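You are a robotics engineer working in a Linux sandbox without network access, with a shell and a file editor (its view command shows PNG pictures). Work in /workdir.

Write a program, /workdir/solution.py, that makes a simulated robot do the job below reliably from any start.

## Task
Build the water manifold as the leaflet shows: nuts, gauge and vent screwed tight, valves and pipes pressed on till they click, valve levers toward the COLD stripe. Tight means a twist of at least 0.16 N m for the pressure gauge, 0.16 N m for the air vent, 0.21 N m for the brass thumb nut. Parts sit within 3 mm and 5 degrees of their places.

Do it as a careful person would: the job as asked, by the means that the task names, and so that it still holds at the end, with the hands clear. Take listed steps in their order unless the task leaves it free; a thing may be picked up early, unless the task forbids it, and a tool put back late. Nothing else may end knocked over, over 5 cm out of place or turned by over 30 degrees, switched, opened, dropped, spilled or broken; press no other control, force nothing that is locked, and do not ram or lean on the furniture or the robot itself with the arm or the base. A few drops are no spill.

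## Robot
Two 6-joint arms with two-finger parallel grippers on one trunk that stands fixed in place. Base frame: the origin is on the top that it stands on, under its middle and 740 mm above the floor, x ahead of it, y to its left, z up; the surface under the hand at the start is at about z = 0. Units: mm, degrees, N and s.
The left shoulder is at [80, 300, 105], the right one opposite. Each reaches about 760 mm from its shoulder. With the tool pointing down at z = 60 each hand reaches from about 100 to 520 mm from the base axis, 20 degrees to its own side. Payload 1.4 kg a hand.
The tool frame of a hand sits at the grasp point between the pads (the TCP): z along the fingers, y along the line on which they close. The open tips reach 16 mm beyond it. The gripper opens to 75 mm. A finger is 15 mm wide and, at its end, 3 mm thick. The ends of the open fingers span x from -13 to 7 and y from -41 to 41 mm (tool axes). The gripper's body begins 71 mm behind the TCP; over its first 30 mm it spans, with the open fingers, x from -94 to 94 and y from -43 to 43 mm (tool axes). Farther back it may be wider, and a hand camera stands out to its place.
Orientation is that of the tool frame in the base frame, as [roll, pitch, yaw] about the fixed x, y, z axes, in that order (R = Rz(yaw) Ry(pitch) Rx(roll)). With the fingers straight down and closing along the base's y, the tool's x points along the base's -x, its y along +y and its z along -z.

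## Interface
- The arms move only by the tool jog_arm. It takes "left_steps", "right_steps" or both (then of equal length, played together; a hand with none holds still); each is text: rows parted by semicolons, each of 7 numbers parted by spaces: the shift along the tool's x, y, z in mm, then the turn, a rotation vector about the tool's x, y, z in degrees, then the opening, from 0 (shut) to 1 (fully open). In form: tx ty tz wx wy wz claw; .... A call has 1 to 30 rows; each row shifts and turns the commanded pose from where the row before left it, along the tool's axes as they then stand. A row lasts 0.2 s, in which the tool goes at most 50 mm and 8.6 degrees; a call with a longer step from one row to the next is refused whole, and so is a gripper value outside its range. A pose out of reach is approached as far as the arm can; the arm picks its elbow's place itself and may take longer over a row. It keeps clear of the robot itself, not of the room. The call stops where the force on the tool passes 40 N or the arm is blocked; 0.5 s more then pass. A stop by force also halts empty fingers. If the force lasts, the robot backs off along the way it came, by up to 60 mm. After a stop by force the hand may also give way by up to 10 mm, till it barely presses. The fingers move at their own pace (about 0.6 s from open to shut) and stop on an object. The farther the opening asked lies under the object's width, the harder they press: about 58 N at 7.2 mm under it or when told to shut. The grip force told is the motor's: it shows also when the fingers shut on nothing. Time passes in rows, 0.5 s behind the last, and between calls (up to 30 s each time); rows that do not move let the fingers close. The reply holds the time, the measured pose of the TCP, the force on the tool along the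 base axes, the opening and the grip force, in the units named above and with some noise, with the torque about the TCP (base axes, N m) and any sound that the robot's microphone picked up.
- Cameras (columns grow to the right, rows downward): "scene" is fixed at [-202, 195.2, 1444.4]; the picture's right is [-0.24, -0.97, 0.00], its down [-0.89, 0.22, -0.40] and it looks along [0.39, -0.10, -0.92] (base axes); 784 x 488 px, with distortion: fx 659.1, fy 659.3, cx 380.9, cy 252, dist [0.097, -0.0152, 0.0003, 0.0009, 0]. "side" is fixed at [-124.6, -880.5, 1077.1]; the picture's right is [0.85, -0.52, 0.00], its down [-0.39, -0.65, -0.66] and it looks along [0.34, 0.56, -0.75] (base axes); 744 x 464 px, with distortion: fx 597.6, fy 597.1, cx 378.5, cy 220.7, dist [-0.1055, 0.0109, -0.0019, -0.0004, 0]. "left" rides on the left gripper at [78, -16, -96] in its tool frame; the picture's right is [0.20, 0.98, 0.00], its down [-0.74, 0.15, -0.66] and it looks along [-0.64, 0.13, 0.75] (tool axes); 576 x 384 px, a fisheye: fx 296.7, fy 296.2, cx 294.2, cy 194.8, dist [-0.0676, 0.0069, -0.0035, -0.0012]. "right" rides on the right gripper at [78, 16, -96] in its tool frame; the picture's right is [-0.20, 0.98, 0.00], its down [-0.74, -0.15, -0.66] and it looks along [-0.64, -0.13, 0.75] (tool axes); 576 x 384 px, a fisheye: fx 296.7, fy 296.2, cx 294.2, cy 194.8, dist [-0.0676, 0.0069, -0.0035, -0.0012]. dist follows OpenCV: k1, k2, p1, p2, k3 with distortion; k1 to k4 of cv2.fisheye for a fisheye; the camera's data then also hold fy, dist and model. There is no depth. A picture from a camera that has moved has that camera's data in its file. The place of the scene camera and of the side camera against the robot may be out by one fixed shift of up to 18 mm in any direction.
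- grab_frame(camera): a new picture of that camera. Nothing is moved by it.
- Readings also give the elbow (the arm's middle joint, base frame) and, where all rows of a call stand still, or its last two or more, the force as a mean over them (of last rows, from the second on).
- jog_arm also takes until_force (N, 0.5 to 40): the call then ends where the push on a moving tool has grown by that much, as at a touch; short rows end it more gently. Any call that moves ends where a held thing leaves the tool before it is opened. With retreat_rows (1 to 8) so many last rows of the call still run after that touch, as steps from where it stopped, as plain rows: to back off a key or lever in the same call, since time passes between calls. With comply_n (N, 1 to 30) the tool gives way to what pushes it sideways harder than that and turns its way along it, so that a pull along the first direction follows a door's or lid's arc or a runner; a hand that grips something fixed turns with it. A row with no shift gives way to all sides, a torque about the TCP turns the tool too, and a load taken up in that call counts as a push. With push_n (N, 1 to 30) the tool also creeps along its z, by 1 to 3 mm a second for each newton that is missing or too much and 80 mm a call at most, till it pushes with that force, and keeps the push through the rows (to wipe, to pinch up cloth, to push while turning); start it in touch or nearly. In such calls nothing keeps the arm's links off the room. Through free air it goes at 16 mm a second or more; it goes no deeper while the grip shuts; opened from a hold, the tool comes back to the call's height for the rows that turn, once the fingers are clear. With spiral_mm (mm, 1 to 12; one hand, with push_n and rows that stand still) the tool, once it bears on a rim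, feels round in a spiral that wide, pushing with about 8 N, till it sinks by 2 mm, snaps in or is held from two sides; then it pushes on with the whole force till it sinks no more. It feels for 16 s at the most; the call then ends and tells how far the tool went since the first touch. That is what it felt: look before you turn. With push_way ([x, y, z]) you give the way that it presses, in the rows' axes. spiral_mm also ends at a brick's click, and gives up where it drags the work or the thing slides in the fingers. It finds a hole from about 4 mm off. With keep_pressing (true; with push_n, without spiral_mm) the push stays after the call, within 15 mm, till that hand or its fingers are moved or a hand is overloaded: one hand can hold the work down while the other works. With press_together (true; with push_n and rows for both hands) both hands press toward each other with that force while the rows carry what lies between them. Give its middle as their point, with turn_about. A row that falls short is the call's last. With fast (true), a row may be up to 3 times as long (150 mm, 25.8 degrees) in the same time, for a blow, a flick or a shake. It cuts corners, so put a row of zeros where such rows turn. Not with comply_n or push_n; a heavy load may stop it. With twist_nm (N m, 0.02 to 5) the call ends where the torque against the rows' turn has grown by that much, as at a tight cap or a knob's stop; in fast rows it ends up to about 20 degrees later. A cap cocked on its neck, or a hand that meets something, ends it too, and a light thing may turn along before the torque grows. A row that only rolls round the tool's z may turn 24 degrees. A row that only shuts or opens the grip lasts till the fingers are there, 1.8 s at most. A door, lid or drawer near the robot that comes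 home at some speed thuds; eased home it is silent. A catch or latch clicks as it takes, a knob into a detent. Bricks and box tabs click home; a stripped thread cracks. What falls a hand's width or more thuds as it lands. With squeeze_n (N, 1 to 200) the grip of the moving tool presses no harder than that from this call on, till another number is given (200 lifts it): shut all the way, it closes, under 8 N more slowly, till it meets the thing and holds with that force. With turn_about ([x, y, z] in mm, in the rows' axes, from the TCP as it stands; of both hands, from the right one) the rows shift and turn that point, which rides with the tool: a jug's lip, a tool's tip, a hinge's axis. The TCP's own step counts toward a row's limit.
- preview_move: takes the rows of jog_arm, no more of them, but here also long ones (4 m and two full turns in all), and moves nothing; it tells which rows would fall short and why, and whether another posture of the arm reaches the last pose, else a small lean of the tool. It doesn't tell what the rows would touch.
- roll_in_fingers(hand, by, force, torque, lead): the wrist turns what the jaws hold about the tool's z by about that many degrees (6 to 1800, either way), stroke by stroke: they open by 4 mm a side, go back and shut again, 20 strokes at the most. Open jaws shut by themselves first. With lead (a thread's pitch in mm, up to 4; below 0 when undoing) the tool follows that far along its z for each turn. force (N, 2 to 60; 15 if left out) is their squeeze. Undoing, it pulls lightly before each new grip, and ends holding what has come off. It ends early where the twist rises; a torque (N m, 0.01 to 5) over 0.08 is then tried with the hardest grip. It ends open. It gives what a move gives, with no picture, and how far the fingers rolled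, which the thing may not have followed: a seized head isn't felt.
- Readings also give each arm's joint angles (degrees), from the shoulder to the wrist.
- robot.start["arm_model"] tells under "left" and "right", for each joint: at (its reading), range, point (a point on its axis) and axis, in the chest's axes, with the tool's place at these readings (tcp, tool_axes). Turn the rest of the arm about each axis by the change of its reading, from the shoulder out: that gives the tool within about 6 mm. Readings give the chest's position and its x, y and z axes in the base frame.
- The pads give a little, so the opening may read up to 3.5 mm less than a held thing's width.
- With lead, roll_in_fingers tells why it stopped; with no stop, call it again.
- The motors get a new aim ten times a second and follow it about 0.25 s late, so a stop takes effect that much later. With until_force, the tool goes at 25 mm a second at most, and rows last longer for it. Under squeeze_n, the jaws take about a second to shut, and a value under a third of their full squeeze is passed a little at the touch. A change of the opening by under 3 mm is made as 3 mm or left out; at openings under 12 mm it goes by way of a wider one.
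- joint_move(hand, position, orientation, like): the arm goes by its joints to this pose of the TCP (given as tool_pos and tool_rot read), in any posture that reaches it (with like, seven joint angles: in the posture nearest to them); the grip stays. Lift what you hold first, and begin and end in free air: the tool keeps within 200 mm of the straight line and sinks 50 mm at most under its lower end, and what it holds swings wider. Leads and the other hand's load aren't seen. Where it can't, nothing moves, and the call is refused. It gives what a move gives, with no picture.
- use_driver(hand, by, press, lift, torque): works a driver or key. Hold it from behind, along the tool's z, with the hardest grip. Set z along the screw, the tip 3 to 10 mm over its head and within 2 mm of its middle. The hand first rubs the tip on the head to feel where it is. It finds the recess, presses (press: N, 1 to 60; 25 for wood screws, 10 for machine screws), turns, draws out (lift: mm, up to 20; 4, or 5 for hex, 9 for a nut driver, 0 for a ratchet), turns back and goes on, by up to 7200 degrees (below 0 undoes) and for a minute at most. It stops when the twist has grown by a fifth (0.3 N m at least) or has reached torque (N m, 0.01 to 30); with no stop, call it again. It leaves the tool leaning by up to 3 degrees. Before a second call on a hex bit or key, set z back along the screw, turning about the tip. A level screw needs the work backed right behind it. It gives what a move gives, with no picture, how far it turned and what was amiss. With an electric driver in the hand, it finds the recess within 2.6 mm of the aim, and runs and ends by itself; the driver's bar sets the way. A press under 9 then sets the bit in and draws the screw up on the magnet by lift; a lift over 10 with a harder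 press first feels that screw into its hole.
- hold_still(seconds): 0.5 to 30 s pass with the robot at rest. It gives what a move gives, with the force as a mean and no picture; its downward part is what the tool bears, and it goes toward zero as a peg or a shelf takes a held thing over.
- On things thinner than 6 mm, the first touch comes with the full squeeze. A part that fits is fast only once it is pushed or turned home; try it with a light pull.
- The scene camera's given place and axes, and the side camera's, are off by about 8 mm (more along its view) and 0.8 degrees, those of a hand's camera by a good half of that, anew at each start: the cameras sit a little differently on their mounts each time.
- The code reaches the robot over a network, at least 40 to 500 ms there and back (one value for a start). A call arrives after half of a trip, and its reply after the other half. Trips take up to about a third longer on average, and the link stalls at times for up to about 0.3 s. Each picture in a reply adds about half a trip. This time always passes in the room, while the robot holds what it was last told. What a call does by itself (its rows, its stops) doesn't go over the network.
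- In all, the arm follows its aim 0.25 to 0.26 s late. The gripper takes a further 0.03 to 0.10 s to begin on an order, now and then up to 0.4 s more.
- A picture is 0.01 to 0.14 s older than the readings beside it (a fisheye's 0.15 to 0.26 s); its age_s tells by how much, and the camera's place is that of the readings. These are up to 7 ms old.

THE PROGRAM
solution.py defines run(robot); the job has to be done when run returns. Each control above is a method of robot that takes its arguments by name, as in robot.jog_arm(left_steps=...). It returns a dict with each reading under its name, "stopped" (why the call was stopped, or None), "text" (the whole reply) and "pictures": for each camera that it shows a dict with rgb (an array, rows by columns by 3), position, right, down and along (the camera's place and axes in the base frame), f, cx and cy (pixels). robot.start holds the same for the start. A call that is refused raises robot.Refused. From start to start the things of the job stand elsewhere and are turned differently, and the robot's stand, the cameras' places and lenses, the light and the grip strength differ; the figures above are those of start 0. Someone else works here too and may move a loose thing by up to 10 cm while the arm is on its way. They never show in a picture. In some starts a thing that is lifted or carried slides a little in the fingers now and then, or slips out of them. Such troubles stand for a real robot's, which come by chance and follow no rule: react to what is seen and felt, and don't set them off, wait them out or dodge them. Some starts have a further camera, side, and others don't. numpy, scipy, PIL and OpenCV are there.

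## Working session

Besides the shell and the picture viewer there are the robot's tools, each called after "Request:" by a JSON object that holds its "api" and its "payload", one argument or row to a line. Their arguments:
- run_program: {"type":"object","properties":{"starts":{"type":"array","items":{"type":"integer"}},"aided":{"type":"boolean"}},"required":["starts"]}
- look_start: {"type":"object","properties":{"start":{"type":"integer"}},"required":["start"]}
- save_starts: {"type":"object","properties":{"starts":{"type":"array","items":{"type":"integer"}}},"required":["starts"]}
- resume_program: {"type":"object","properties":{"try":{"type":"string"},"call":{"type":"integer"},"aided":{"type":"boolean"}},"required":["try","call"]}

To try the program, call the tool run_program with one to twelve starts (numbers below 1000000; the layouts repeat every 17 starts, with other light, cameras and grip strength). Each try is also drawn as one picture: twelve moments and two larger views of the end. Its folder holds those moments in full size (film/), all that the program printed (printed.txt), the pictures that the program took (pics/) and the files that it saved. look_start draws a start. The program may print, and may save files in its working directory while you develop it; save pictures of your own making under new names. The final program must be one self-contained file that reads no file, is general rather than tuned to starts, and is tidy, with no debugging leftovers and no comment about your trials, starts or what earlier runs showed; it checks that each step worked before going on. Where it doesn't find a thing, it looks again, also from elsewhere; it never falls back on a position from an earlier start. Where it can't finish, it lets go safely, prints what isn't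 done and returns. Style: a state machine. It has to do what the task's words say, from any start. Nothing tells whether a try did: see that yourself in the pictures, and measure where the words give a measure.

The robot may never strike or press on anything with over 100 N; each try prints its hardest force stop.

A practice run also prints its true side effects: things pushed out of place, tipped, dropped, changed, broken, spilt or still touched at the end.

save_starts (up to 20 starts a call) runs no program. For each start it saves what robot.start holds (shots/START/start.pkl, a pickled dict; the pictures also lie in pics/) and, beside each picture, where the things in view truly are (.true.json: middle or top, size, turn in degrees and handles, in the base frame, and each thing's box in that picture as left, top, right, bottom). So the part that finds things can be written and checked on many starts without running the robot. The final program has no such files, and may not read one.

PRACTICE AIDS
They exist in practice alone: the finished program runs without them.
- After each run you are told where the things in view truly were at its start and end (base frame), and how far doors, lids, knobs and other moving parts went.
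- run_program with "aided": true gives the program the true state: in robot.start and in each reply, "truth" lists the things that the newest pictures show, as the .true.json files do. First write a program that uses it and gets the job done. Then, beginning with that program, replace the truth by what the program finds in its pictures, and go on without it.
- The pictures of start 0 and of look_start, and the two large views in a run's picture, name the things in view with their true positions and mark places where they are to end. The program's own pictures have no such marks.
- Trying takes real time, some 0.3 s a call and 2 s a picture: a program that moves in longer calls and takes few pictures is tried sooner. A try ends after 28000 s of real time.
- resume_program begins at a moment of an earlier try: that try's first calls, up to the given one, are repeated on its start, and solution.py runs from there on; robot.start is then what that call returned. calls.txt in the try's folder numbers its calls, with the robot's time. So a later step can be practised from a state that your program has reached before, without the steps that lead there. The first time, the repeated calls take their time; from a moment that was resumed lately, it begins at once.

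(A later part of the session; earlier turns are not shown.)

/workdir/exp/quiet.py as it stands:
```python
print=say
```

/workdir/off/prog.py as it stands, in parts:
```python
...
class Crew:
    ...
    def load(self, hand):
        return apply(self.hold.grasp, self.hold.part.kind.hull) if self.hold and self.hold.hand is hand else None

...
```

View /workdir/runs/018_start128/film.png

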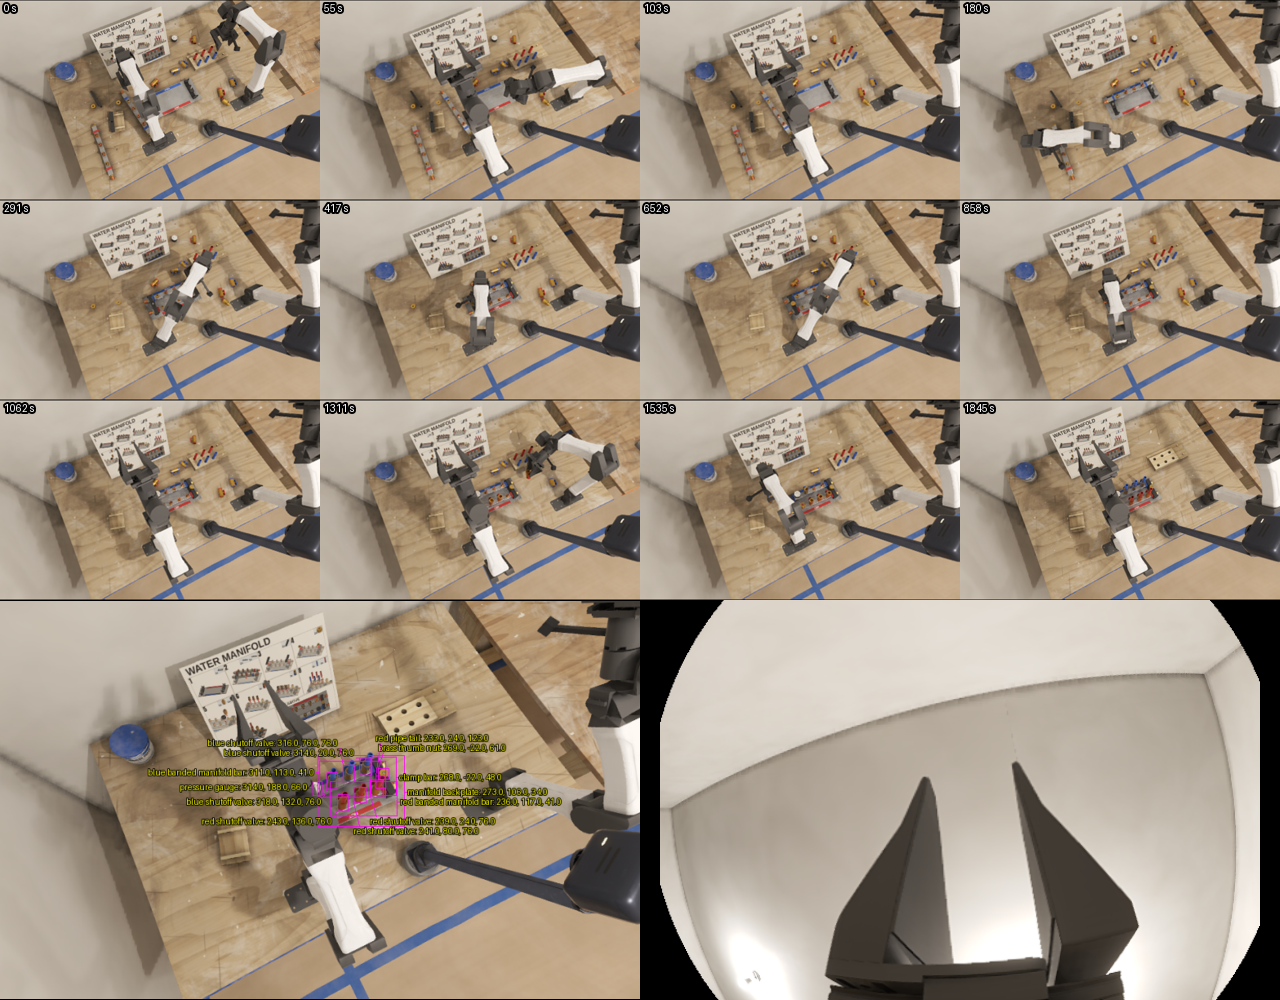

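```bash
cd /workdir && sed -n 40,90p off/9/say.txt | cut -c1-220; cat src/04_parts.py
```

```text
[161]    peck [-0.1, 0.2, 10.7] tilt 0 F [0.0, 0.0, 0.0]
[162]    laid True [-0.1, 0.3, -1.8]
[167] CHECK 0:red bar 
[167]    #24 seat [('assembly', 0.9, 641)] [0.3, 0.3, -0.2, -0.0, -0.0, 0.0]
[167]    placed? fit 0.93 n393 share 0.53 vis 0.60 [-0.0, -0.0, -0.1, -0.1, 0.0, -0.0] turned 0 fast True
[167] PICK 3:clamp ([295.7, 496.5, 21.8], 0.98)
[167]    route left grip 3  tilt 10 finish 1 onward 1
[183]    WORLD HIT load fixed0 2.4 ['take', 'set_opening', 'jog_arm']
[186]    #25 took q0.98 [295.7, 495.9, 21.7] width 20.9 F [0.0, 0.0, 0.0]
[186] CARRY 3:clamp 
[186]    #26 feel 0.98 [-0.3, 0.1, -0.3] [-0.1, -0.2, 0.1]
[186] ENTER 3:clamp 
[195]    #27 feel 0.94 [0.0, -0.0, -0.1] [0.0, -0.0, 0.0]
[195]    #27 seat [('assembly', 0.93, 990)] [-0.2, -0.0, -0.2, -0.1, -0.1, 0.0]
[198]    WORLD in clamp 0.5
[200]    peck [-0.1, 0.0, 10.9] tilt 10 F [0.0, 0.0, 0.0]
[201]    laid True [-0.2, 1.5, -1.8]
[206] CHECK 3:clamp 
[206]    #28 seat [('assembly', 0.84, 1265)] [-0.0, 0.3, -0.0, -0.1, -0.0, 0.0]
[206]    placed? fit 0.98 n90 share 0.84 vis 1.00 [-0.0, 0.1, 0.1, -0.0, -0.0, -0.0] turned 0 fast True
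[206] PICK 2:clamp ([296.1, 497.1, 23.0], 0.79)
[206]    route left grip 4  tilt 1 finish 1 onward 1
[211] PICK 2:clamp ([475.3, 529.6, 11.0], 0.71)
[211]    route left grip 48  tilt 15 finish 999 onward 83
[223]    #30 took q0.99 [475.3, 529.1, 11.3] width 10.7 F [0.0, 0.0, 0.0]
[223] CARRY 2:clamp 
[223]    #31 feel 0.99 [0.6, 0.0, -0.3] [-0.1, -0.2, -0.1]
[223]    stop at [270.0, -140.0, 8.0]
[232]    #32 feel 0.99 [0.0, -0.0, -0.1] [-0.0, -0.0, 0.0]
[237]    WORLD HIT fingers clamp 2.7 ['withdraw', 'set_opening', 'jog_arm']
[240] INSPECT 2:clamp ([271.7, -137.4, 5.8], 0.0)
[246]    anchor False
[250] PICK 2:clamp ([271.1, -147.4, 6.4], 0.98)
[250]    route right grip 4  tilt 0 finish 1 onward 1
[261]    #34 took q0.99 [270.8, -147.2, 6.5] width 20.9 F [0.0, 0.0, 0.0]
[261] CARRY 2:clamp 
[261]    #35 feel 0.99 [0.3, 0.0, -0.0] [0.0, -0.2, -0.1]
[261] ENTER 2:clamp 
[264]    #36 feel 0.99 [0.0, -0.0, -0.1] [0.0, 0.0, 0.0]
[264]    #36 seat [('assembly', 0.95, 928)] [-0.7, -0.8, -0.1, -0.2, 0.0, -0.0]
[267]    WORLD in clamp 0.8
[268]    peck [0.2, 0.2, 11.1] tilt 0 F [0.0, 0.0, 0.0]
[270]    laid True [-0.9, -1.3, -1.6]
[274] CHECK 2:clamp 
[274]    #37 seat [('assembly', 0.84, 1099)] [-0.6, -0.3, -0.2, -0.1, 0.1, -0.0]
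[274]    placed? fit 0.98 n83 share 0.83 vis 1.00 [-0.0, -0.0, -0.1, -0.1, 0.1, -0.0] turned 0 fast True
[274] PICK 5:nut ([392.4, 417.0, 7.3], 0.95)
[274]    route left grip 5  tilt 0 finish 0 onward 0
[280]    anchor False
[291]    #38 took q0.98 [392.1, 417.1, 7.1] width 26.4 F [0.0, 0.0, 0.0]
[291] CARRY 5:nut 


# ------------------------------------------------------------------------------------- parts

ALONG_X, ALONG_Y = turn("y", 90), turn("x", -90)
SADDLE_X, BAR_Y, SADDLE_FLOOR, STUD_TOP = 128.0, 37.5, 16.0, 67.0
STUB_XS, NIPPLE_X = (-84.0, -28.0, 28.0), 84.0
FINGER_SECTIONS = ((16, 5.0, 5.8, -4.0, 0.0, 2.8), (12.5, 8.5, 5.6, -9.6, 0.2, 3.8),
                   (-8.4, 10.3, 5.4, -27.7, 0.8, 7.5), (-21.2, 6.0, 5.6, -39.7, 1.8, 12.3),
                   (-48, 6.1, 5.5, -63.9, 3.5, 23.8), (-62, 8.0, 7.5, -70.0, 3.5, 45.0))


def finger_corners(opening, s):
    """The four corners of each section of one finger, in the tool's frame."""
    return np.array([[(front, s * (opening / 2 + inner), z), (edge, s * (opening / 2 + outer), z),
                      (back, s * (opening / 2 + inner + 2), z), (back, s * (opening / 2 + inner), z)]
                     for z, front, edge, back, inner, outer in FINGER_SECTIONS])


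@functools.cache
def gripper_solids(opening):
    solids = [box((-94, 2), (-48, 48), (-100, -60), BLACK, traced=False)]
    for s in (-1, 1):
        solids += [Solid(np.vstack(pair), BLACK, traced=k < 4)
                   for k, pair in enumerate(itertools.pairwise(finger_corners(opening, s)))]
    return solids


ARM_SOLIDS = [[box(*spans, BLACK, traced=False)] for spans in (
    ((-45, 65), (-45, 45), (-100, 45)), ((-45, 45), (-48, 48), (-45, 305)), ((-100, 40), (-45, 45), (-40, 285)),
    ((-45, 45), (-50, 50), (-40, 110)), ((-100, 5), (-50, 50), (-190, -50)), ((0, 100), (-40, 40), (-125, -85)))]
STAND = [drum(125, (0, 40), BLACK, shift(-5), 12, traced=False),
         *(box((5, 105), (s * 195, s * 405), (0, 8), BLACK, traced=False) for s in (-1, 1)),
         *(drum(110, (0, 150), BLACK, shift(60, s * 300), 12, traced=False) for s in (-1, 1))]


def arm_bodies(side, q):
    """Rough boxes round the links of an arm, to know what it hides in a picture."""
    frames = link_frames(side, q)
    return list(zip([*ARM_SOLIDS, gripper_solids(75)], frames[:4] + 3 * frames[6:]))


def either_way(*tilts):
    return sorted({s * tilt for s in (-1, 1) for tilt in tilts})


def grips(point, spins, tilts, width, depth=6.0, cost=0.0, frame=np.eye(4)):
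    """Grips round a point of a part, from above its z axis or tilted about the closing line.

    The point lies between the pads by the given depth beyond the TCP; with no depth, the lowest
    corner of the fingertips is level with it.
    """
    spin, tilt = grid(spins, tilts).T
    poses = shift(*point) @ frame @ turn("z", spin) @ turn("y", 180 - tilt) @ shift(1.0, 0.0, -(depth or 12))
    if depth is None:
        poses[:, 2, 3] += point[2] - apply(poses, finger_corners(width, 1).reshape(-1, 3))[..., 2].min(1)
    return [(T, width, cost) for T in poses]


class Kind:
    """A sort of part: its shape, the ways it can lie and be gripped, and the turns that don't matter.

    A rest is its pose when it lies at the table's origin, and a lean one in which it is propped up.
    Marks are the places of its colours by which it is first noticed. A stop is a pose in which it
    may be let go on the table, with the rest that it then comes to. After a half turn about its flip
    axis a part looks much the same, but need not fit that way, so it is kept the way round that it came.
    """

    def __init__(self, name, solids, rests, marks, holds=(), spins=1, flip=None, yaw_step=15, leans=(),
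                 stops=None, weight=0.9):
        self.name, self.solids, self.marks, self.weight = name, solids, marks, weight
        self.rests, self.plain_rests = [*rests, *leans], len(rests)
        self.stops = stops or [(rest, rest) for rest in rests[:2]]
        self.round, self.yaw_step = spins > 2, yaw_step
        corners = np.vstack([solid.points for solid in solids])
        self.middle = (corners.min(0) + corners.max(0)) / 2
        self.top, self.radius = corners[:, 2].max(), norm(corners - self.middle).max()
        self.symmetries = turn("z", np.arange(spins) * 360 / spins)
        self.over = shift(*self.middle * UP) @ turn(flip, 180) @ shift(*-self.middle * UP) if flip else None
        self.likenesses = np.concatenate([self.symmetries, self.symmetries @ self.over]) if flip else self.symmetries
        self.grips, self.widths, self.grip_costs = (np.array([hold[k] for hold in holds]) for k in range(3))
        self.skin = Skin(solids, np.clip(self.radius / 11, 2.2, 5.0))
        self.hull = thinned(np.vstack([corners, self.skin.points]), 9.0)

    def resting(self, T):
        """The plain rest on the table that is nearest to a pose, and whether it is close to it."""
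        spun = T @ turn("z", heading(T[2, :2]) + 180) if self.round and abs(T[2, 2]) < 0.97 else T
        poses, rests = spun @ self.likenesses, np.array(self.rests[:self.plain_rests])
        leans = angle_between(poses[:, None, 2, :3], rests[:, 2, :3])
        i, j = np.unravel_index(leans.argmin(), leans.shape)
        middle = apply(T, self.middle)
        level = turned_about(middle, swing(poses[i, :3, :3] @ rests[j, 2, :3], UP)) @ T
        drop = middle[2] - apply(rests[j], self.middle)[2]
        return shift(z=-drop) @ level, leans[i, j] < 7 and abs(drop) < 3.5


def end_to_end(length, cost):
    """Grips on both ends of a round part that lies on its side."""
    return grips((0, 0, length / 2), (90, 270), (0,), length, 10, cost, turn("y", -90))


def lying(height, middle, roll=0.0):
    """The rest of a part whose z axis lies level, along the table's x."""
    return shift(z=height) @ turn("x", roll) @ ALONG_X @ shift(z=-middle)


def on_table(solids, T):
    """The pose raised or lowered until the solids just touch the table."""
    return shift(z=-min(apply(T, solid.points)[:, 2].min() for solid in solids)) @ T


def plate_kind():
    """The plate's x runs toward the inlets and its y toward the HOT stripe."""
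    solids = [box((-169.5, 169.5), (-77.8, 77.8), (5, 6), GREY),
              box((-95, 95), (59.1, 75), (6, 6.3), RED),
              box((-95, 95), (-75, -59.1), (6, 6.3), BLUE)]
    for x in (-SADDLE_X, SADDLE_X):
        def prism(section):
            return Solid([(x + dx, y, z) for dx in (-10.9, 10.9) for y, z in section], BLACK)

        block = (23.6, SADDLE_FLOOR), (23.6, 36), (19.6, 40)
        post = (51.4, SADDLE_FLOOR), (51.4, 36), (55.5, 40), (61.8, 40), (61.8, SADDLE_FLOOR)
        solids += [box((x - 10.9, x + 10.9), (-61.8, 61.8), (6, SADDLE_FLOOR), BLACK),
                   prism([(s * y, z) for s in (-1, 1) for y, z in block]),
                   drum(8, (40, STUD_TOP), GREY, shift(x))]
        for s in (-1, 1):
            solids.append(prism([(s * y, z) for y, z in post]))
            solids += [box((x + k * 12, x + k * 15.8), (s * 56.3, s * 61.8), (30, 49.7), BLACK)
                       for k in (-1, 1)]
    marks = [(colour, (x, y, 6)) for colour, y in ((RED, 67), (BLUE, -67)) for x in (-50, -25, 0, 25, 50)]
    return Kind("plate", solids, [np.eye(4)], marks, yaw_step=4)


def bar_kind(colour):
    axis = shift(z=15.2) @ ALONG_X
    solids = [box((-145.3, 145.3), (-12.4, 12.4), (2.6, 27.3), WOOD, traced=False),
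              box((-145.3, 145.3), (-12.4, 12.4), (27.3, 27.8), GREY),
              drum(24.3, (-153.9, -145.3), BRASS, axis, 6), drum(24.3, (145.3, 151.2), BRASS, axis, 6),
              drum(18.2, (151.2, 172.3), COPPER, axis), drum(11.6, (34.6, 43), BRASS, shift(NIPPLE_X))]
    solids += [box((s * 104.1, s * 115.8), (-14.9, 14.9), (0, 30.3), colour) for s in (-1, 1)]
    solids += [drum(22.6, (27.8, 34.6), BRASS, shift(x), 6, 30) for x in (*STUB_XS, NIPPLE_X)]
    for x in STUB_XS:
        solids += [drum(15.7, (34.6, 52.6), COPPER, shift(x)), drum((15.7, 13), (52.6, 54), COPPER, shift(x)),
                   drum(8.4, (54, 54.2), BLACK, shift(x))]
    holds = [hold for x, cost in ((4, 0), (-22, 3), (30, 3), (-50, 10), (56, 10))
             for hold in grips((x, 0, 14), (0, 180), range(-30, 31, 10), 25, cost=cost)]
    holds += [hold for s in (-1, 1) for hold in grips((0, 3 * s, 15.2), (0, 180), (-20, 0, 20), 25, 12, 6,
                                                     turn("x", -90 * s))]
    rests = [on_table(solids, turn("x", roll)) for roll in (0, -90, 90)]
    stops = [(on_table(solids, turn("x", roll)), rests[0]) for roll in (0, -32, 32)]
    return Kind(f"{NAMES[colour]} bar", solids, rests, [(colour, (x, 0, 25)) for x in (-110, 110)],
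                holds, 1, "z", 3, stops=stops, weight=5.3)


def clamp_kind():
    solids = [box((-10.95, 10.95), (-60.8, 60.8), (0, 11.7), BLACK)]
    places = ((0, 0), (-14, 4), (14, 4), (-30, 16), (30, 16))
    holds = [hold for y, cost in places for hold in grips((0, y, 2.5), (90,), range(-40, 41, 10), 22, None, cost)]
    holds += [hold for y, cost in places
              for hold in grips((-1, y, 5.85), (90, 270), (-30, -15, 0, 15, 30), 12, 16, cost, turn("y", -90))]
    rests = [np.eye(4), shift(z=11) @ ALONG_X @ shift(z=-6)]
    leans = [on_table(solids, turn("x", lean)) for lean in (-30, -14, 14, 30)]
    stops = [(rests[0], rests[0]), (on_table(solids, turn("y", 47)), shift(-4))]
    return Kind("clamp", solids, rests, [(BLACK, (0, 0, 6))], holds, 2, "y", 6, leans, stops)


def nut_kind():
    solids = [drum(27.2, (0.1, 13.9), BRASS), drum(7.5, (-0.1, 14.1), BLACK, traced=False)]
    holds = grips((0, 0, 3.5), (0,), either_way(0, 5, 10, 20, 30, 40), 28, None)
    holds += grips((0, 0, 7), (0,), either_way(55, 60), 28, 10, 4) + end_to_end(14, 6)
    return Kind("nut", solids, [np.eye(4), lying(14, 7)], [(BRASS, (0, 0, 7))], holds, 24, "y",
                stops=[(np.eye(4), np.eye(4))])


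def gauge_kind():
    solids = [drum(21.5, (0, 14.6), BRASS), drum(39.2, (14.6, 34.6), BLACK, traced=0.3),
              drum(36.3, (34.6, 34.8), GREY)]
    holds = grips((0, 0, 26), (0,), range(-60, 61, 5), 40, 8)
    holds += grips((0, 0, 24), (0,), either_way(75, 90), 40, 8, 2)
    holds += grips((0, 0, 21), (0,), either_way(120, 130, 140, 150), 40, 9, 2)
    holds += end_to_end(35, 6)
    rests = [np.eye(4), lying(20, 24), shift(z=35) @ turn("y", 180)]
    return Kind("gauge", solids, rests, [(GREY, (0, 0, 35)), (BRASS, (0, 0, 7)), (BLACK, (0, 0, 24))], holds, 24,
                leans=[on_table(solids, turn("y", 58))])


def vent_kind():
    solids = [drum(20.8, (0, 15.2), BRASS), drum(29.4, (15.2, 43.6), BRASS),
              drum((29.4, 26.8), (43.6, 44.8), BRASS), drum(10.2, (44.8, 54.4), RED)]
    holds = grips((0, 0, 36), (0,), range(-60, 61, 5), 30, 7)
    holds += grips((0, 0, 30), (0,), either_way(75, 90, 105, 120, 135), 30)
    holds += [hold for z in (21, 30, 39) for hold in grips((0, 0, z), (0,), either_way(75, 90, 105), 30, 11, 8)]
    holds += end_to_end(54, 6)
    leans = [shift(z=19) @ turn("y", lean) @ shift(z=-28) for lean in (70, 105)]
    return Kind("vent", solids, [np.eye(4), lying(15, 28)], [(BRASS, (0, 0, 26))], holds, 24, leans=leans)


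def valve_kind(colour):
    """A valve's lever lies toward its -y, where the camera is to see it. It comes lying with its x up."""
    solids = [drum(24.4, (0.7, 55.3), BRASS), drum(25.2, (2.4, 7.2), colour), drum(25.2, (48.8, 53.6), colour),
              drum(15, (0.6, 55.4), WOOD, traced=False), drum(9.7, (-19, -12), BRASS, shift(z=28) @ ALONG_Y, 12),
              Solid([(s * x, y, 28 + k * z) for s in (-1, 1) for k in (-1, 1) for y in (-24.2, -18.9)
                     for x, z in ((6, 13), (3.3, 15.7))], colour)]
    holds = [hold for spin, cost in ((90, 0), (70, 1), (110, 1))
             for hold in grips((0, 0, 44), (spin,), range(-30, 31, 10), 25, 4, cost)]
    holds += grips((0, -6.2, 36), (0, 180), range(-30, 31, 10), 37.5, cost=2)
    for roll in (-15, 15):
        for z, tilts in ((36, (*range(30, 61, 5), 75, 90)), (20, (105, 120, 135, 150))):
            holds += grips((0, 0, z), (0, 180), either_way(*tilts), 38.5, 8.5, 2, turn("z", roll) @ shift(y=-6.6))
        for tilts, depth, cost in (((0, 15, 28, 36, 44), 12, 4), ((42, 47, 51), 17, 12)):
            holds += grips((0, 0, 28), (90, 270), either_way(*tilts), 56, depth, cost,
                           turn("z", roll) @ turn("y", 6 * roll))
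    over = turned_about((0, 0, 28), (0, 180, 0))
    rests = [np.eye(4), lying(12.5, 28, 15) @ over]
    return Kind(f"{NAMES[colour]} valve", solids, rests, [(BRASS, (0, 0, 28))], holds, 1, "y",
                stops=[(rest, rest) for rest in (*rests, over)])


@functools.cache
def rack_kind(holes):
    """The rack with pipes in these holes."""
    pipes = [drum(15.7, (38, 87), colour, shift(x, y)) for colour, x, y in holes]
    return Kind("rack", RACK_WOOD + pipes, [np.eye(4)], [(colour, (x, y, 65)) for colour, x, y in holes[:3]],
                yaw_step=5)


def pipe_kind(colour):
    holds = [hold for z in (48, 62) for hold in grips((0, 0, z), (0,), range(-60, 61, 10), 16, 4)]
    holds += grips((0, 0, 48), (0,), either_way(50, 60, 75, 90), 16, 9, 2)
    return Kind(f"{NAMES[colour]} pipe", [drum(15.7, (0.1, 79.9), colour)], [np.eye(4), lying(8, 40)],
                [(colour, (0, 0, 40))], holds, 24, "y", 10, weight=0.1)


NAMES = {RED: "red", BLUE: "blue"}
RACK_HOLES = tuple((colour, x, y) for colour, y in ((RED, 24), (BLUE, -24)) for x in (-55, 0, 55))
RACK_WOOD = [box((-82, 155), (-48, 76), (0, 8), WOOD, traced=False),
             box((-81, 81), (-45, 45), (8, 38), WOOD, traced=False),
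             *(drum(12, (8, 22), WOOD, shift(125, y), 8, traced=False) for y in (-16, 44))]
PLATE, CLAMP, NUT, GAUGE, VENT = plate_kind(), clamp_kind(), nut_kind(), gauge_kind(), vent_kind()
BARS, VALVES, PIPES = ({colour: make(colour) for colour in NAMES} for make in (bar_kind, valve_kind, pipe_kind))
SMALL_KINDS = [CLAMP, NUT, GAUGE, VENT, *VALVES.values()]
```

```bash
cd /workdir && cat exp/lab.py
```

```text
import pickle, os, re, traceback, resource
np.set_printoptions(precision=1,suppress=True,linewidth=200)
NOW=[0.0]; TRUTH=[None]; PICS=[0]; JOB=[None]
def say(*a):
    with open('say.txt','a') as f: f.write(f'[{NOW[0]:.0f}] '+' '.join(map(str,a))+'\n')
def put(name,e):
    with open(name+'.pkl','ab') as f: pickle.dump(e,f)
def remark(r): return [l for l in (r.get('text') or '').split('\n') if l and not l.startswith(('left_','right_','chest','time_s')) and 'joints allow' not in l]
def startno():
    m=re.search(r'start(\d+)',os.getcwd()); return int(m.group(1)) if m else int(os.environ.get('START',0))
def after(cls,name):
    def deco(f):
        old=getattr(cls,name)
        def new(s,*a,**k):
            r=old(s,*a,**k); f(s,r,*a,**k); return r
        setattr(cls,name,new)
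    return deco
def r1(x): return np.round(np.asarray(x,float),1).tolist()
def caller():
    return [f.name for f in traceback.extract_stack()[:-2] if f.name not in ('new','run','<module>','play','steer','wrapped','logged')][-5:]
@after(Hand,'note')
def _(s,_r,reply):
    NOW[0]=reply['time_s']; rm=remark(reply)
    put('trace',dict(hand=s.name,aim=s.aim,q=s.q,tool=s.tool,opening=s.opening,r={k[len(s.name)+1:]:v for k,v in reply.items() if k.startswith(s.name)},t=NOW[0],text=rm,stopped=reply['stopped'],by=caller()))
    if reply['stopped'] or any('heard' in l for l in rm): say('   !',caller()[-3:],' | '.join(rm)[:160])
LAST=[None]
def flush():
    if LAST[0] is not None: put('log',LAST[0]); LAST[0]=None
def picture(s):
    if not s.rested: s.play([s.aim])
    g=s.robot.grab_frame(camera=s.name); p=g['pictures'][s.name]; TRUTH[0]=g.get('truth') or TRUTH[0]; flush(); PICS[0]+=1; B=JOB[0].bench; h=JOB[0].crew.hold
    LAST[0]=dict(n=PICS[0],tag=' '.join(caller()[-3:]),hand=s.name,pic=p,q=s.q,slack=s.slack,width=s.width,truth=TRUTH[0],tool=s.tool,mount=s.mount,tone=s.tone,t=NOW[0],bodies=[],
        chart=np.array([B.chart.seen,B.chart.wood,B.chart.ridges,B.chart.stood_on],np.float16),errors=JOB[0].calibration and JOB[0].calibration.state,plate=B.plate,rack=B.rack,loose=[(x.kind.name,x.pose,x.quality,x.hole) for x in B.loose],steps=[(x.placed,x.fast,x.turned) for x in B.steps],hold=h and (h.part.kind.name,h.grasp,h.score),step=JOB[0].step and B.steps.index(JOB[0].step))
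    return p
Hand.picture=picture
KINDS=[PLATE,CLAMP,NUT,GAUGE,VENT,*BARS.values(),*VALVES.values(),*PIPES.values()]
_fit=fit; FITS=[]
def fit(view,solids,T,*a,**k):
    f=_fit(view,solids,T,*a,**k); name=next((k.name for k in KINDS if k.solids is solids),'assembly'); FITS.append((name,round(f.score,2),f.count)); del FITS[:-4]
    if LAST[0] and view.rgb is LAST[0]['pic']['rgb']: LAST[0]['bodies'].append((name,f.pose,f.score,f.count))
    return f
def logged(name):
    old=getattr(Job,name)
    def wrapped(s):
        c=time.process_time(); JOB[0]=s
        if name not in ('choose','search'): say(name.upper(),(f'{s.bench.steps.index(s.step)}:{s.step.kind.name}' if s.step else ''),(r1(s.part.centre),round(float(s.part.quality),2)) if s.part and name in ('pick','inspect') else '')
        try: return old(s)
        except Exception as e:
            say('  ##',type(e).__name__,e,'' if isinstance(e,Setback) else traceback.format_exc()); raise
        finally:
            if time.process_time()-c>8 and not os.environ.get('START'): say('   cpu',round(time.process_time()-c))
    setattr(Job,name,wrapped)
for _s in State:
    if _s is not State.END: logged(_s.name.lower())
@after(Calibration,'update')
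def _(s,r,hand,q,slack,view,found):
    if not r or found.score<.75: say('   calib',hand.name,r,round(found.score,2))
@after(Job,'chart_anew')
def _(s,r): say('   plate',r1(s.calibration.state[24:]),'errors',r1(s.calibration.state[:24])); stock(s.bench)
def stock(B): say('   stock',', '.join(f'{p.kind.name} {p.centre.round().astype(int).tolist()} {p.quality:.2f}' for p in B.loose if not p.hole),'| rack',B.rack is not None)
@after(Job,'search')
def _(s,r):
    say('SEARCH',s.crew.busy.name,'lacking',[k.name for k in KINDS[1:] if s.bench.lacking(k,SURE)>0],'->',r.name)
    if r is not State.CHOOSE or not any(s.bench.lacking(k,SURE)>0 for k in KINDS[1:]): stock(s.bench)
@after(Route,'pick')
def _(s,r,busy):
    if r: t=s.part.askew(r[1])@r[2]@s.kind.grips[r[3]]; say('   route',r[0].name,'grip',r[3],'skew'*int(r[1].any()) and r1(r[1]),'tilt',round(tilt_of(t)),'finish',round(min(s.finish[r[0]][r[3]],999)),'onward',round(min(s.onward[r[0]][r[3]],999)))
@after(Route,'put')
def _(s,r,*a,**k):
    if r[0] is not None: say('   stop at',r1(r[0][0][:3,3]))
_feel=Crew.feel
def feel(s,view):
    g=s.hold.grasp; _feel(s,view); m=s.hold.part.kind.middle; say(f'   #{PICS[0]} feel {s.hold.score:.2f}',r1(apply(s.hold.grasp,m)-apply(g,m)),r1(untwist(s.hold.grasp@inv(g))[3:]))
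Crew.feel=feel
@after(Crew,'take')
def _(s,r,hand,part,*a): say(f'   #{PICS[0]} took q{part.quality:.2f}',r1(part.centre),'width',hand.width,'F',r1(hand.reading('wrist_force')))
@after(Fitter,'sight_seat')
def _(s,r,view,step): say(f'   #{PICS[0]} seat',FITS[-2 if step.carrier else -1:],r1(untwist(inv(s.bench.plate@step.seat)@r)))
@after(Fitter,'see_placed')
def _(s,r,step):
    say(f'   placed? fit {r[0].fit.score:.2f} n{r[0].fit.count} share {r[0].share:.2f} vis {r[0].visible:.2f}',r1(r[1]),'turned',round(step.turned),'fast',step.fast)
    if TRUTH[0]:
        P=[t for t in TRUTH[0] if 'backplate' in t['name']]; ts=[t for t in TRUTH[0] if step.kind.name.split()[-1] in t['name']]
        if P and ts:
            c=apply(s.bench.plate@step.seat,step.kind.middle); t=min(ts,key=lambda t:norm(c-t['centre'])); T=shift(*P[0]['centre'][:2])@turn('z',P[0]['yaw'])
            say('   truth',t['name'],r1(apply(inv(T),t['centre'])),round(wrap(t['yaw']-P[0]['yaw'])),t['tilt'],t['foot_top_z'],'plate',P[0]['centre'][:2],P[0]['yaw'])
@after(Groping,'missed')
def _(s,r,offset):
    c=JOB[0].crew; say('   peck',r1(FOOT[0]),'tilt',round(tilt_of(c.hold.hand.tool)),'F',r1(c.hold.hand.reading('wrist_force')))
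FOOT=[None]
@after(Fitter,'foot')
def _(s,r,seat): FOOT[0]=r
@after(Fitter,'lay')
def _(s,r,step,seat): say('   laid',r,r1(FOOT[0]))
@after(Hand,'exert')
def _(s,r,forces,point,**k): say('   exert',round(-forces[-1][2]),'tool',r1(s.tool[:3,3]),'F',r1(s.reading('wrist_force')))
@after(Fitter,'press')
def _(s,r,step,seat): say('   pressed',step.fast,r1(s.foot(seat)))
@after(Fitter,'thumb')
def _(s,r,step): say('   thumbed',step.fast)
@after(Fitter,'screw_on')
def _(s,r,step,seat): say('   screwed on',s.hold.span,r1(s.foot(seat)))
@after(Fitter,'best_strokes')
def _(s,r,step): say('   strokes',r[0].name,'tilt',round(tilt_of(r[1])),'span',r[3])
@after(Hand,'sweep')
def _(s,r,tools,push=0,**k):
    if push: say('   stroke lag',round(wrap(heading(s.tool[:3,1])-heading(tools[-1][:3,1])),1),'off',r1((s.tool-tools[-1])[:3,3]),'w',s.width,'turned',round(JOB[0].step.turned),'M',s.reading('moment')[2],k,(r or '')[:60])
@after(Hand,'anchor')
def _(s,r): say('   anchor',s.adrift)
@after(Job,'finish')
def _(s,r): flush(); say('END cpu',round(time.process_time()),'MB',resource.getrusage(0).ru_maxrss//1024,'pics',PICS[0])
@after(Crew,'drag')
def _(s,r,hand,part,tools): say('   dragged',len(tools),r1(part.centre))
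```

```bash
cd /workdir && grep -h 'truth' runs/01[68]_start*/say.txt | sed -E 's/^\[[0-9]+\] +truth //; s/ \[.*\] (-?[0-9]+) ([0-9]+) \[.*/ tilt \2/' | sort | uniq -c; python - <<'E'
import json,glob
for n in range(17):
    f=glob.glob(f'/workdir/shots/{n}/pics/*scene*.true.json')
    if not f: continue
    t=json.load(open(f[0]))
    t=t if isinstance(t,list) else t.get('things',t)
    print(n,[(x['name'][:5],[round(v) for v in x['centre']],x['tilt']) for x in t if 'clamp' in x['name'] or 'nut' in x['name']])
E
```

```text
     44 air vent tilt 0
     23 blue banded manifold bar tilt 0
     38 blue shutoff valve tilt 0
     26 blue shutoff valve tilt 1
     92 brass thumb nut tilt 0
     44 clamp bar tilt 0
      1 clamp bar tilt 175
      1 clamp bar tilt 5
     46 pressure gauge tilt 0
     24 red banded manifold bar tilt 0
    173 red pipe tail tilt 0
      2 red pipe tail tilt 1
     41 red shutoff valve tilt 0
     24 red shutoff valve tilt 1
0 [('clamp', [350, 573, 10], 7), ('clamp', [462, 120, 6], 0), ('brass', [609, 419, 7], 0), ('brass', [497, 91, 7], 0)]
1 [('clamp', [422, 560, 17], 33), ('clamp', [481, 234, 6], 0), ('brass', [301, 599, 7], 0), ('brass', [653, 512, 7], 0)]
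2 [('clamp', [289, 609, 18], 13), ('clamp', [173, 212, 6], 0), ('brass', [265, 616, 7], 0), ('brass', [466, 453, 7], 0)]
3 [('clamp', [402, 208, 16], 10), ('clamp', [519, 133, 6], 0), ('brass', [218, 91, 7], 0), ('brass', [367, 225, 7], 0)]
4 [('clamp', [159, 475, 6], 0), ('clamp', [293, 613, 6], 0), ('brass', [526, 241, 7], 0), ('brass', [470, 249, 7], 0)]
5 [('clamp', [547, 468, 6], 0), ('clamp', [102, 528, 6], 0), ('brass', [393, 588, 7], 0), ('brass', [209, 298, 7], 0)]
6 [('clamp', [464, 471, 6], 0), ('clamp', [311, 577, 19], 12), ('brass', [626, 410, 7], 0), ('brass', [381, 610, 7], 0)]
7 [('clamp', [399, 390, 6], 0), ('clamp', [214, 274, 15], 9), ('brass', [429, 310, 7], 0), ('brass', [227, 50, 7], 0)]
8 [('clamp', [397, 497, 6], 0), ('clamp', [451, 410, 11], 90), ('brass', [119, 397, 7], 0), ('brass', [481, 404, 7], 0)]
9 [('clamp', [296, 495, 22], 0), ('clamp', [475, 528, 11], 90), ('brass', [439, 561, 7], 0), ('brass', [393, 416, 7], 0)]
10 [('clamp', [500, 625, 6], 0), ('clamp', [208, 704, 15], 88), ('brass', [236, 730, 7], 0), ('brass', [476, 365, 7], 0)]
11 [('clamp', [292, 579, 6], 0), ('clamp', [580, 515, 6], 0), ('brass', [616, 480, 7], 0), ('brass', [465, 548, 7], 0)]
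12 [('clamp', [212, 417, 6], 0), ('clamp', [531, 446, 20], 0), ('brass', [430, 404, 7], 0), ('brass', [538, 452, 7], 0)]
13 [('clamp', [440, 472, 6], 0), ('clamp', [311, 501, 15], 8), ('brass', [579, 417, 7], 0), ('brass', [461, 184, 7], 0)]
14 [('clamp', [272, 404, 6], 0), ('clamp', [478, 384, 18], 11), ('brass', [678, 146, 7], 0), ('brass', [453, 377, 7], 0)]
15 [('clamp', [569, 451, 6], 0), ('clamp', [271, 561, 6], 0), ('brass', [459, 210, 7], 0), ('brass', [455, 132, 7], 0)]
16 [('clamp', [466, 470, 6], 0), ('clamp', [308, 508, 6], 0), ('brass', [581, 419, 7], 0), ('brass', [318, 558, 7], 0)]
```

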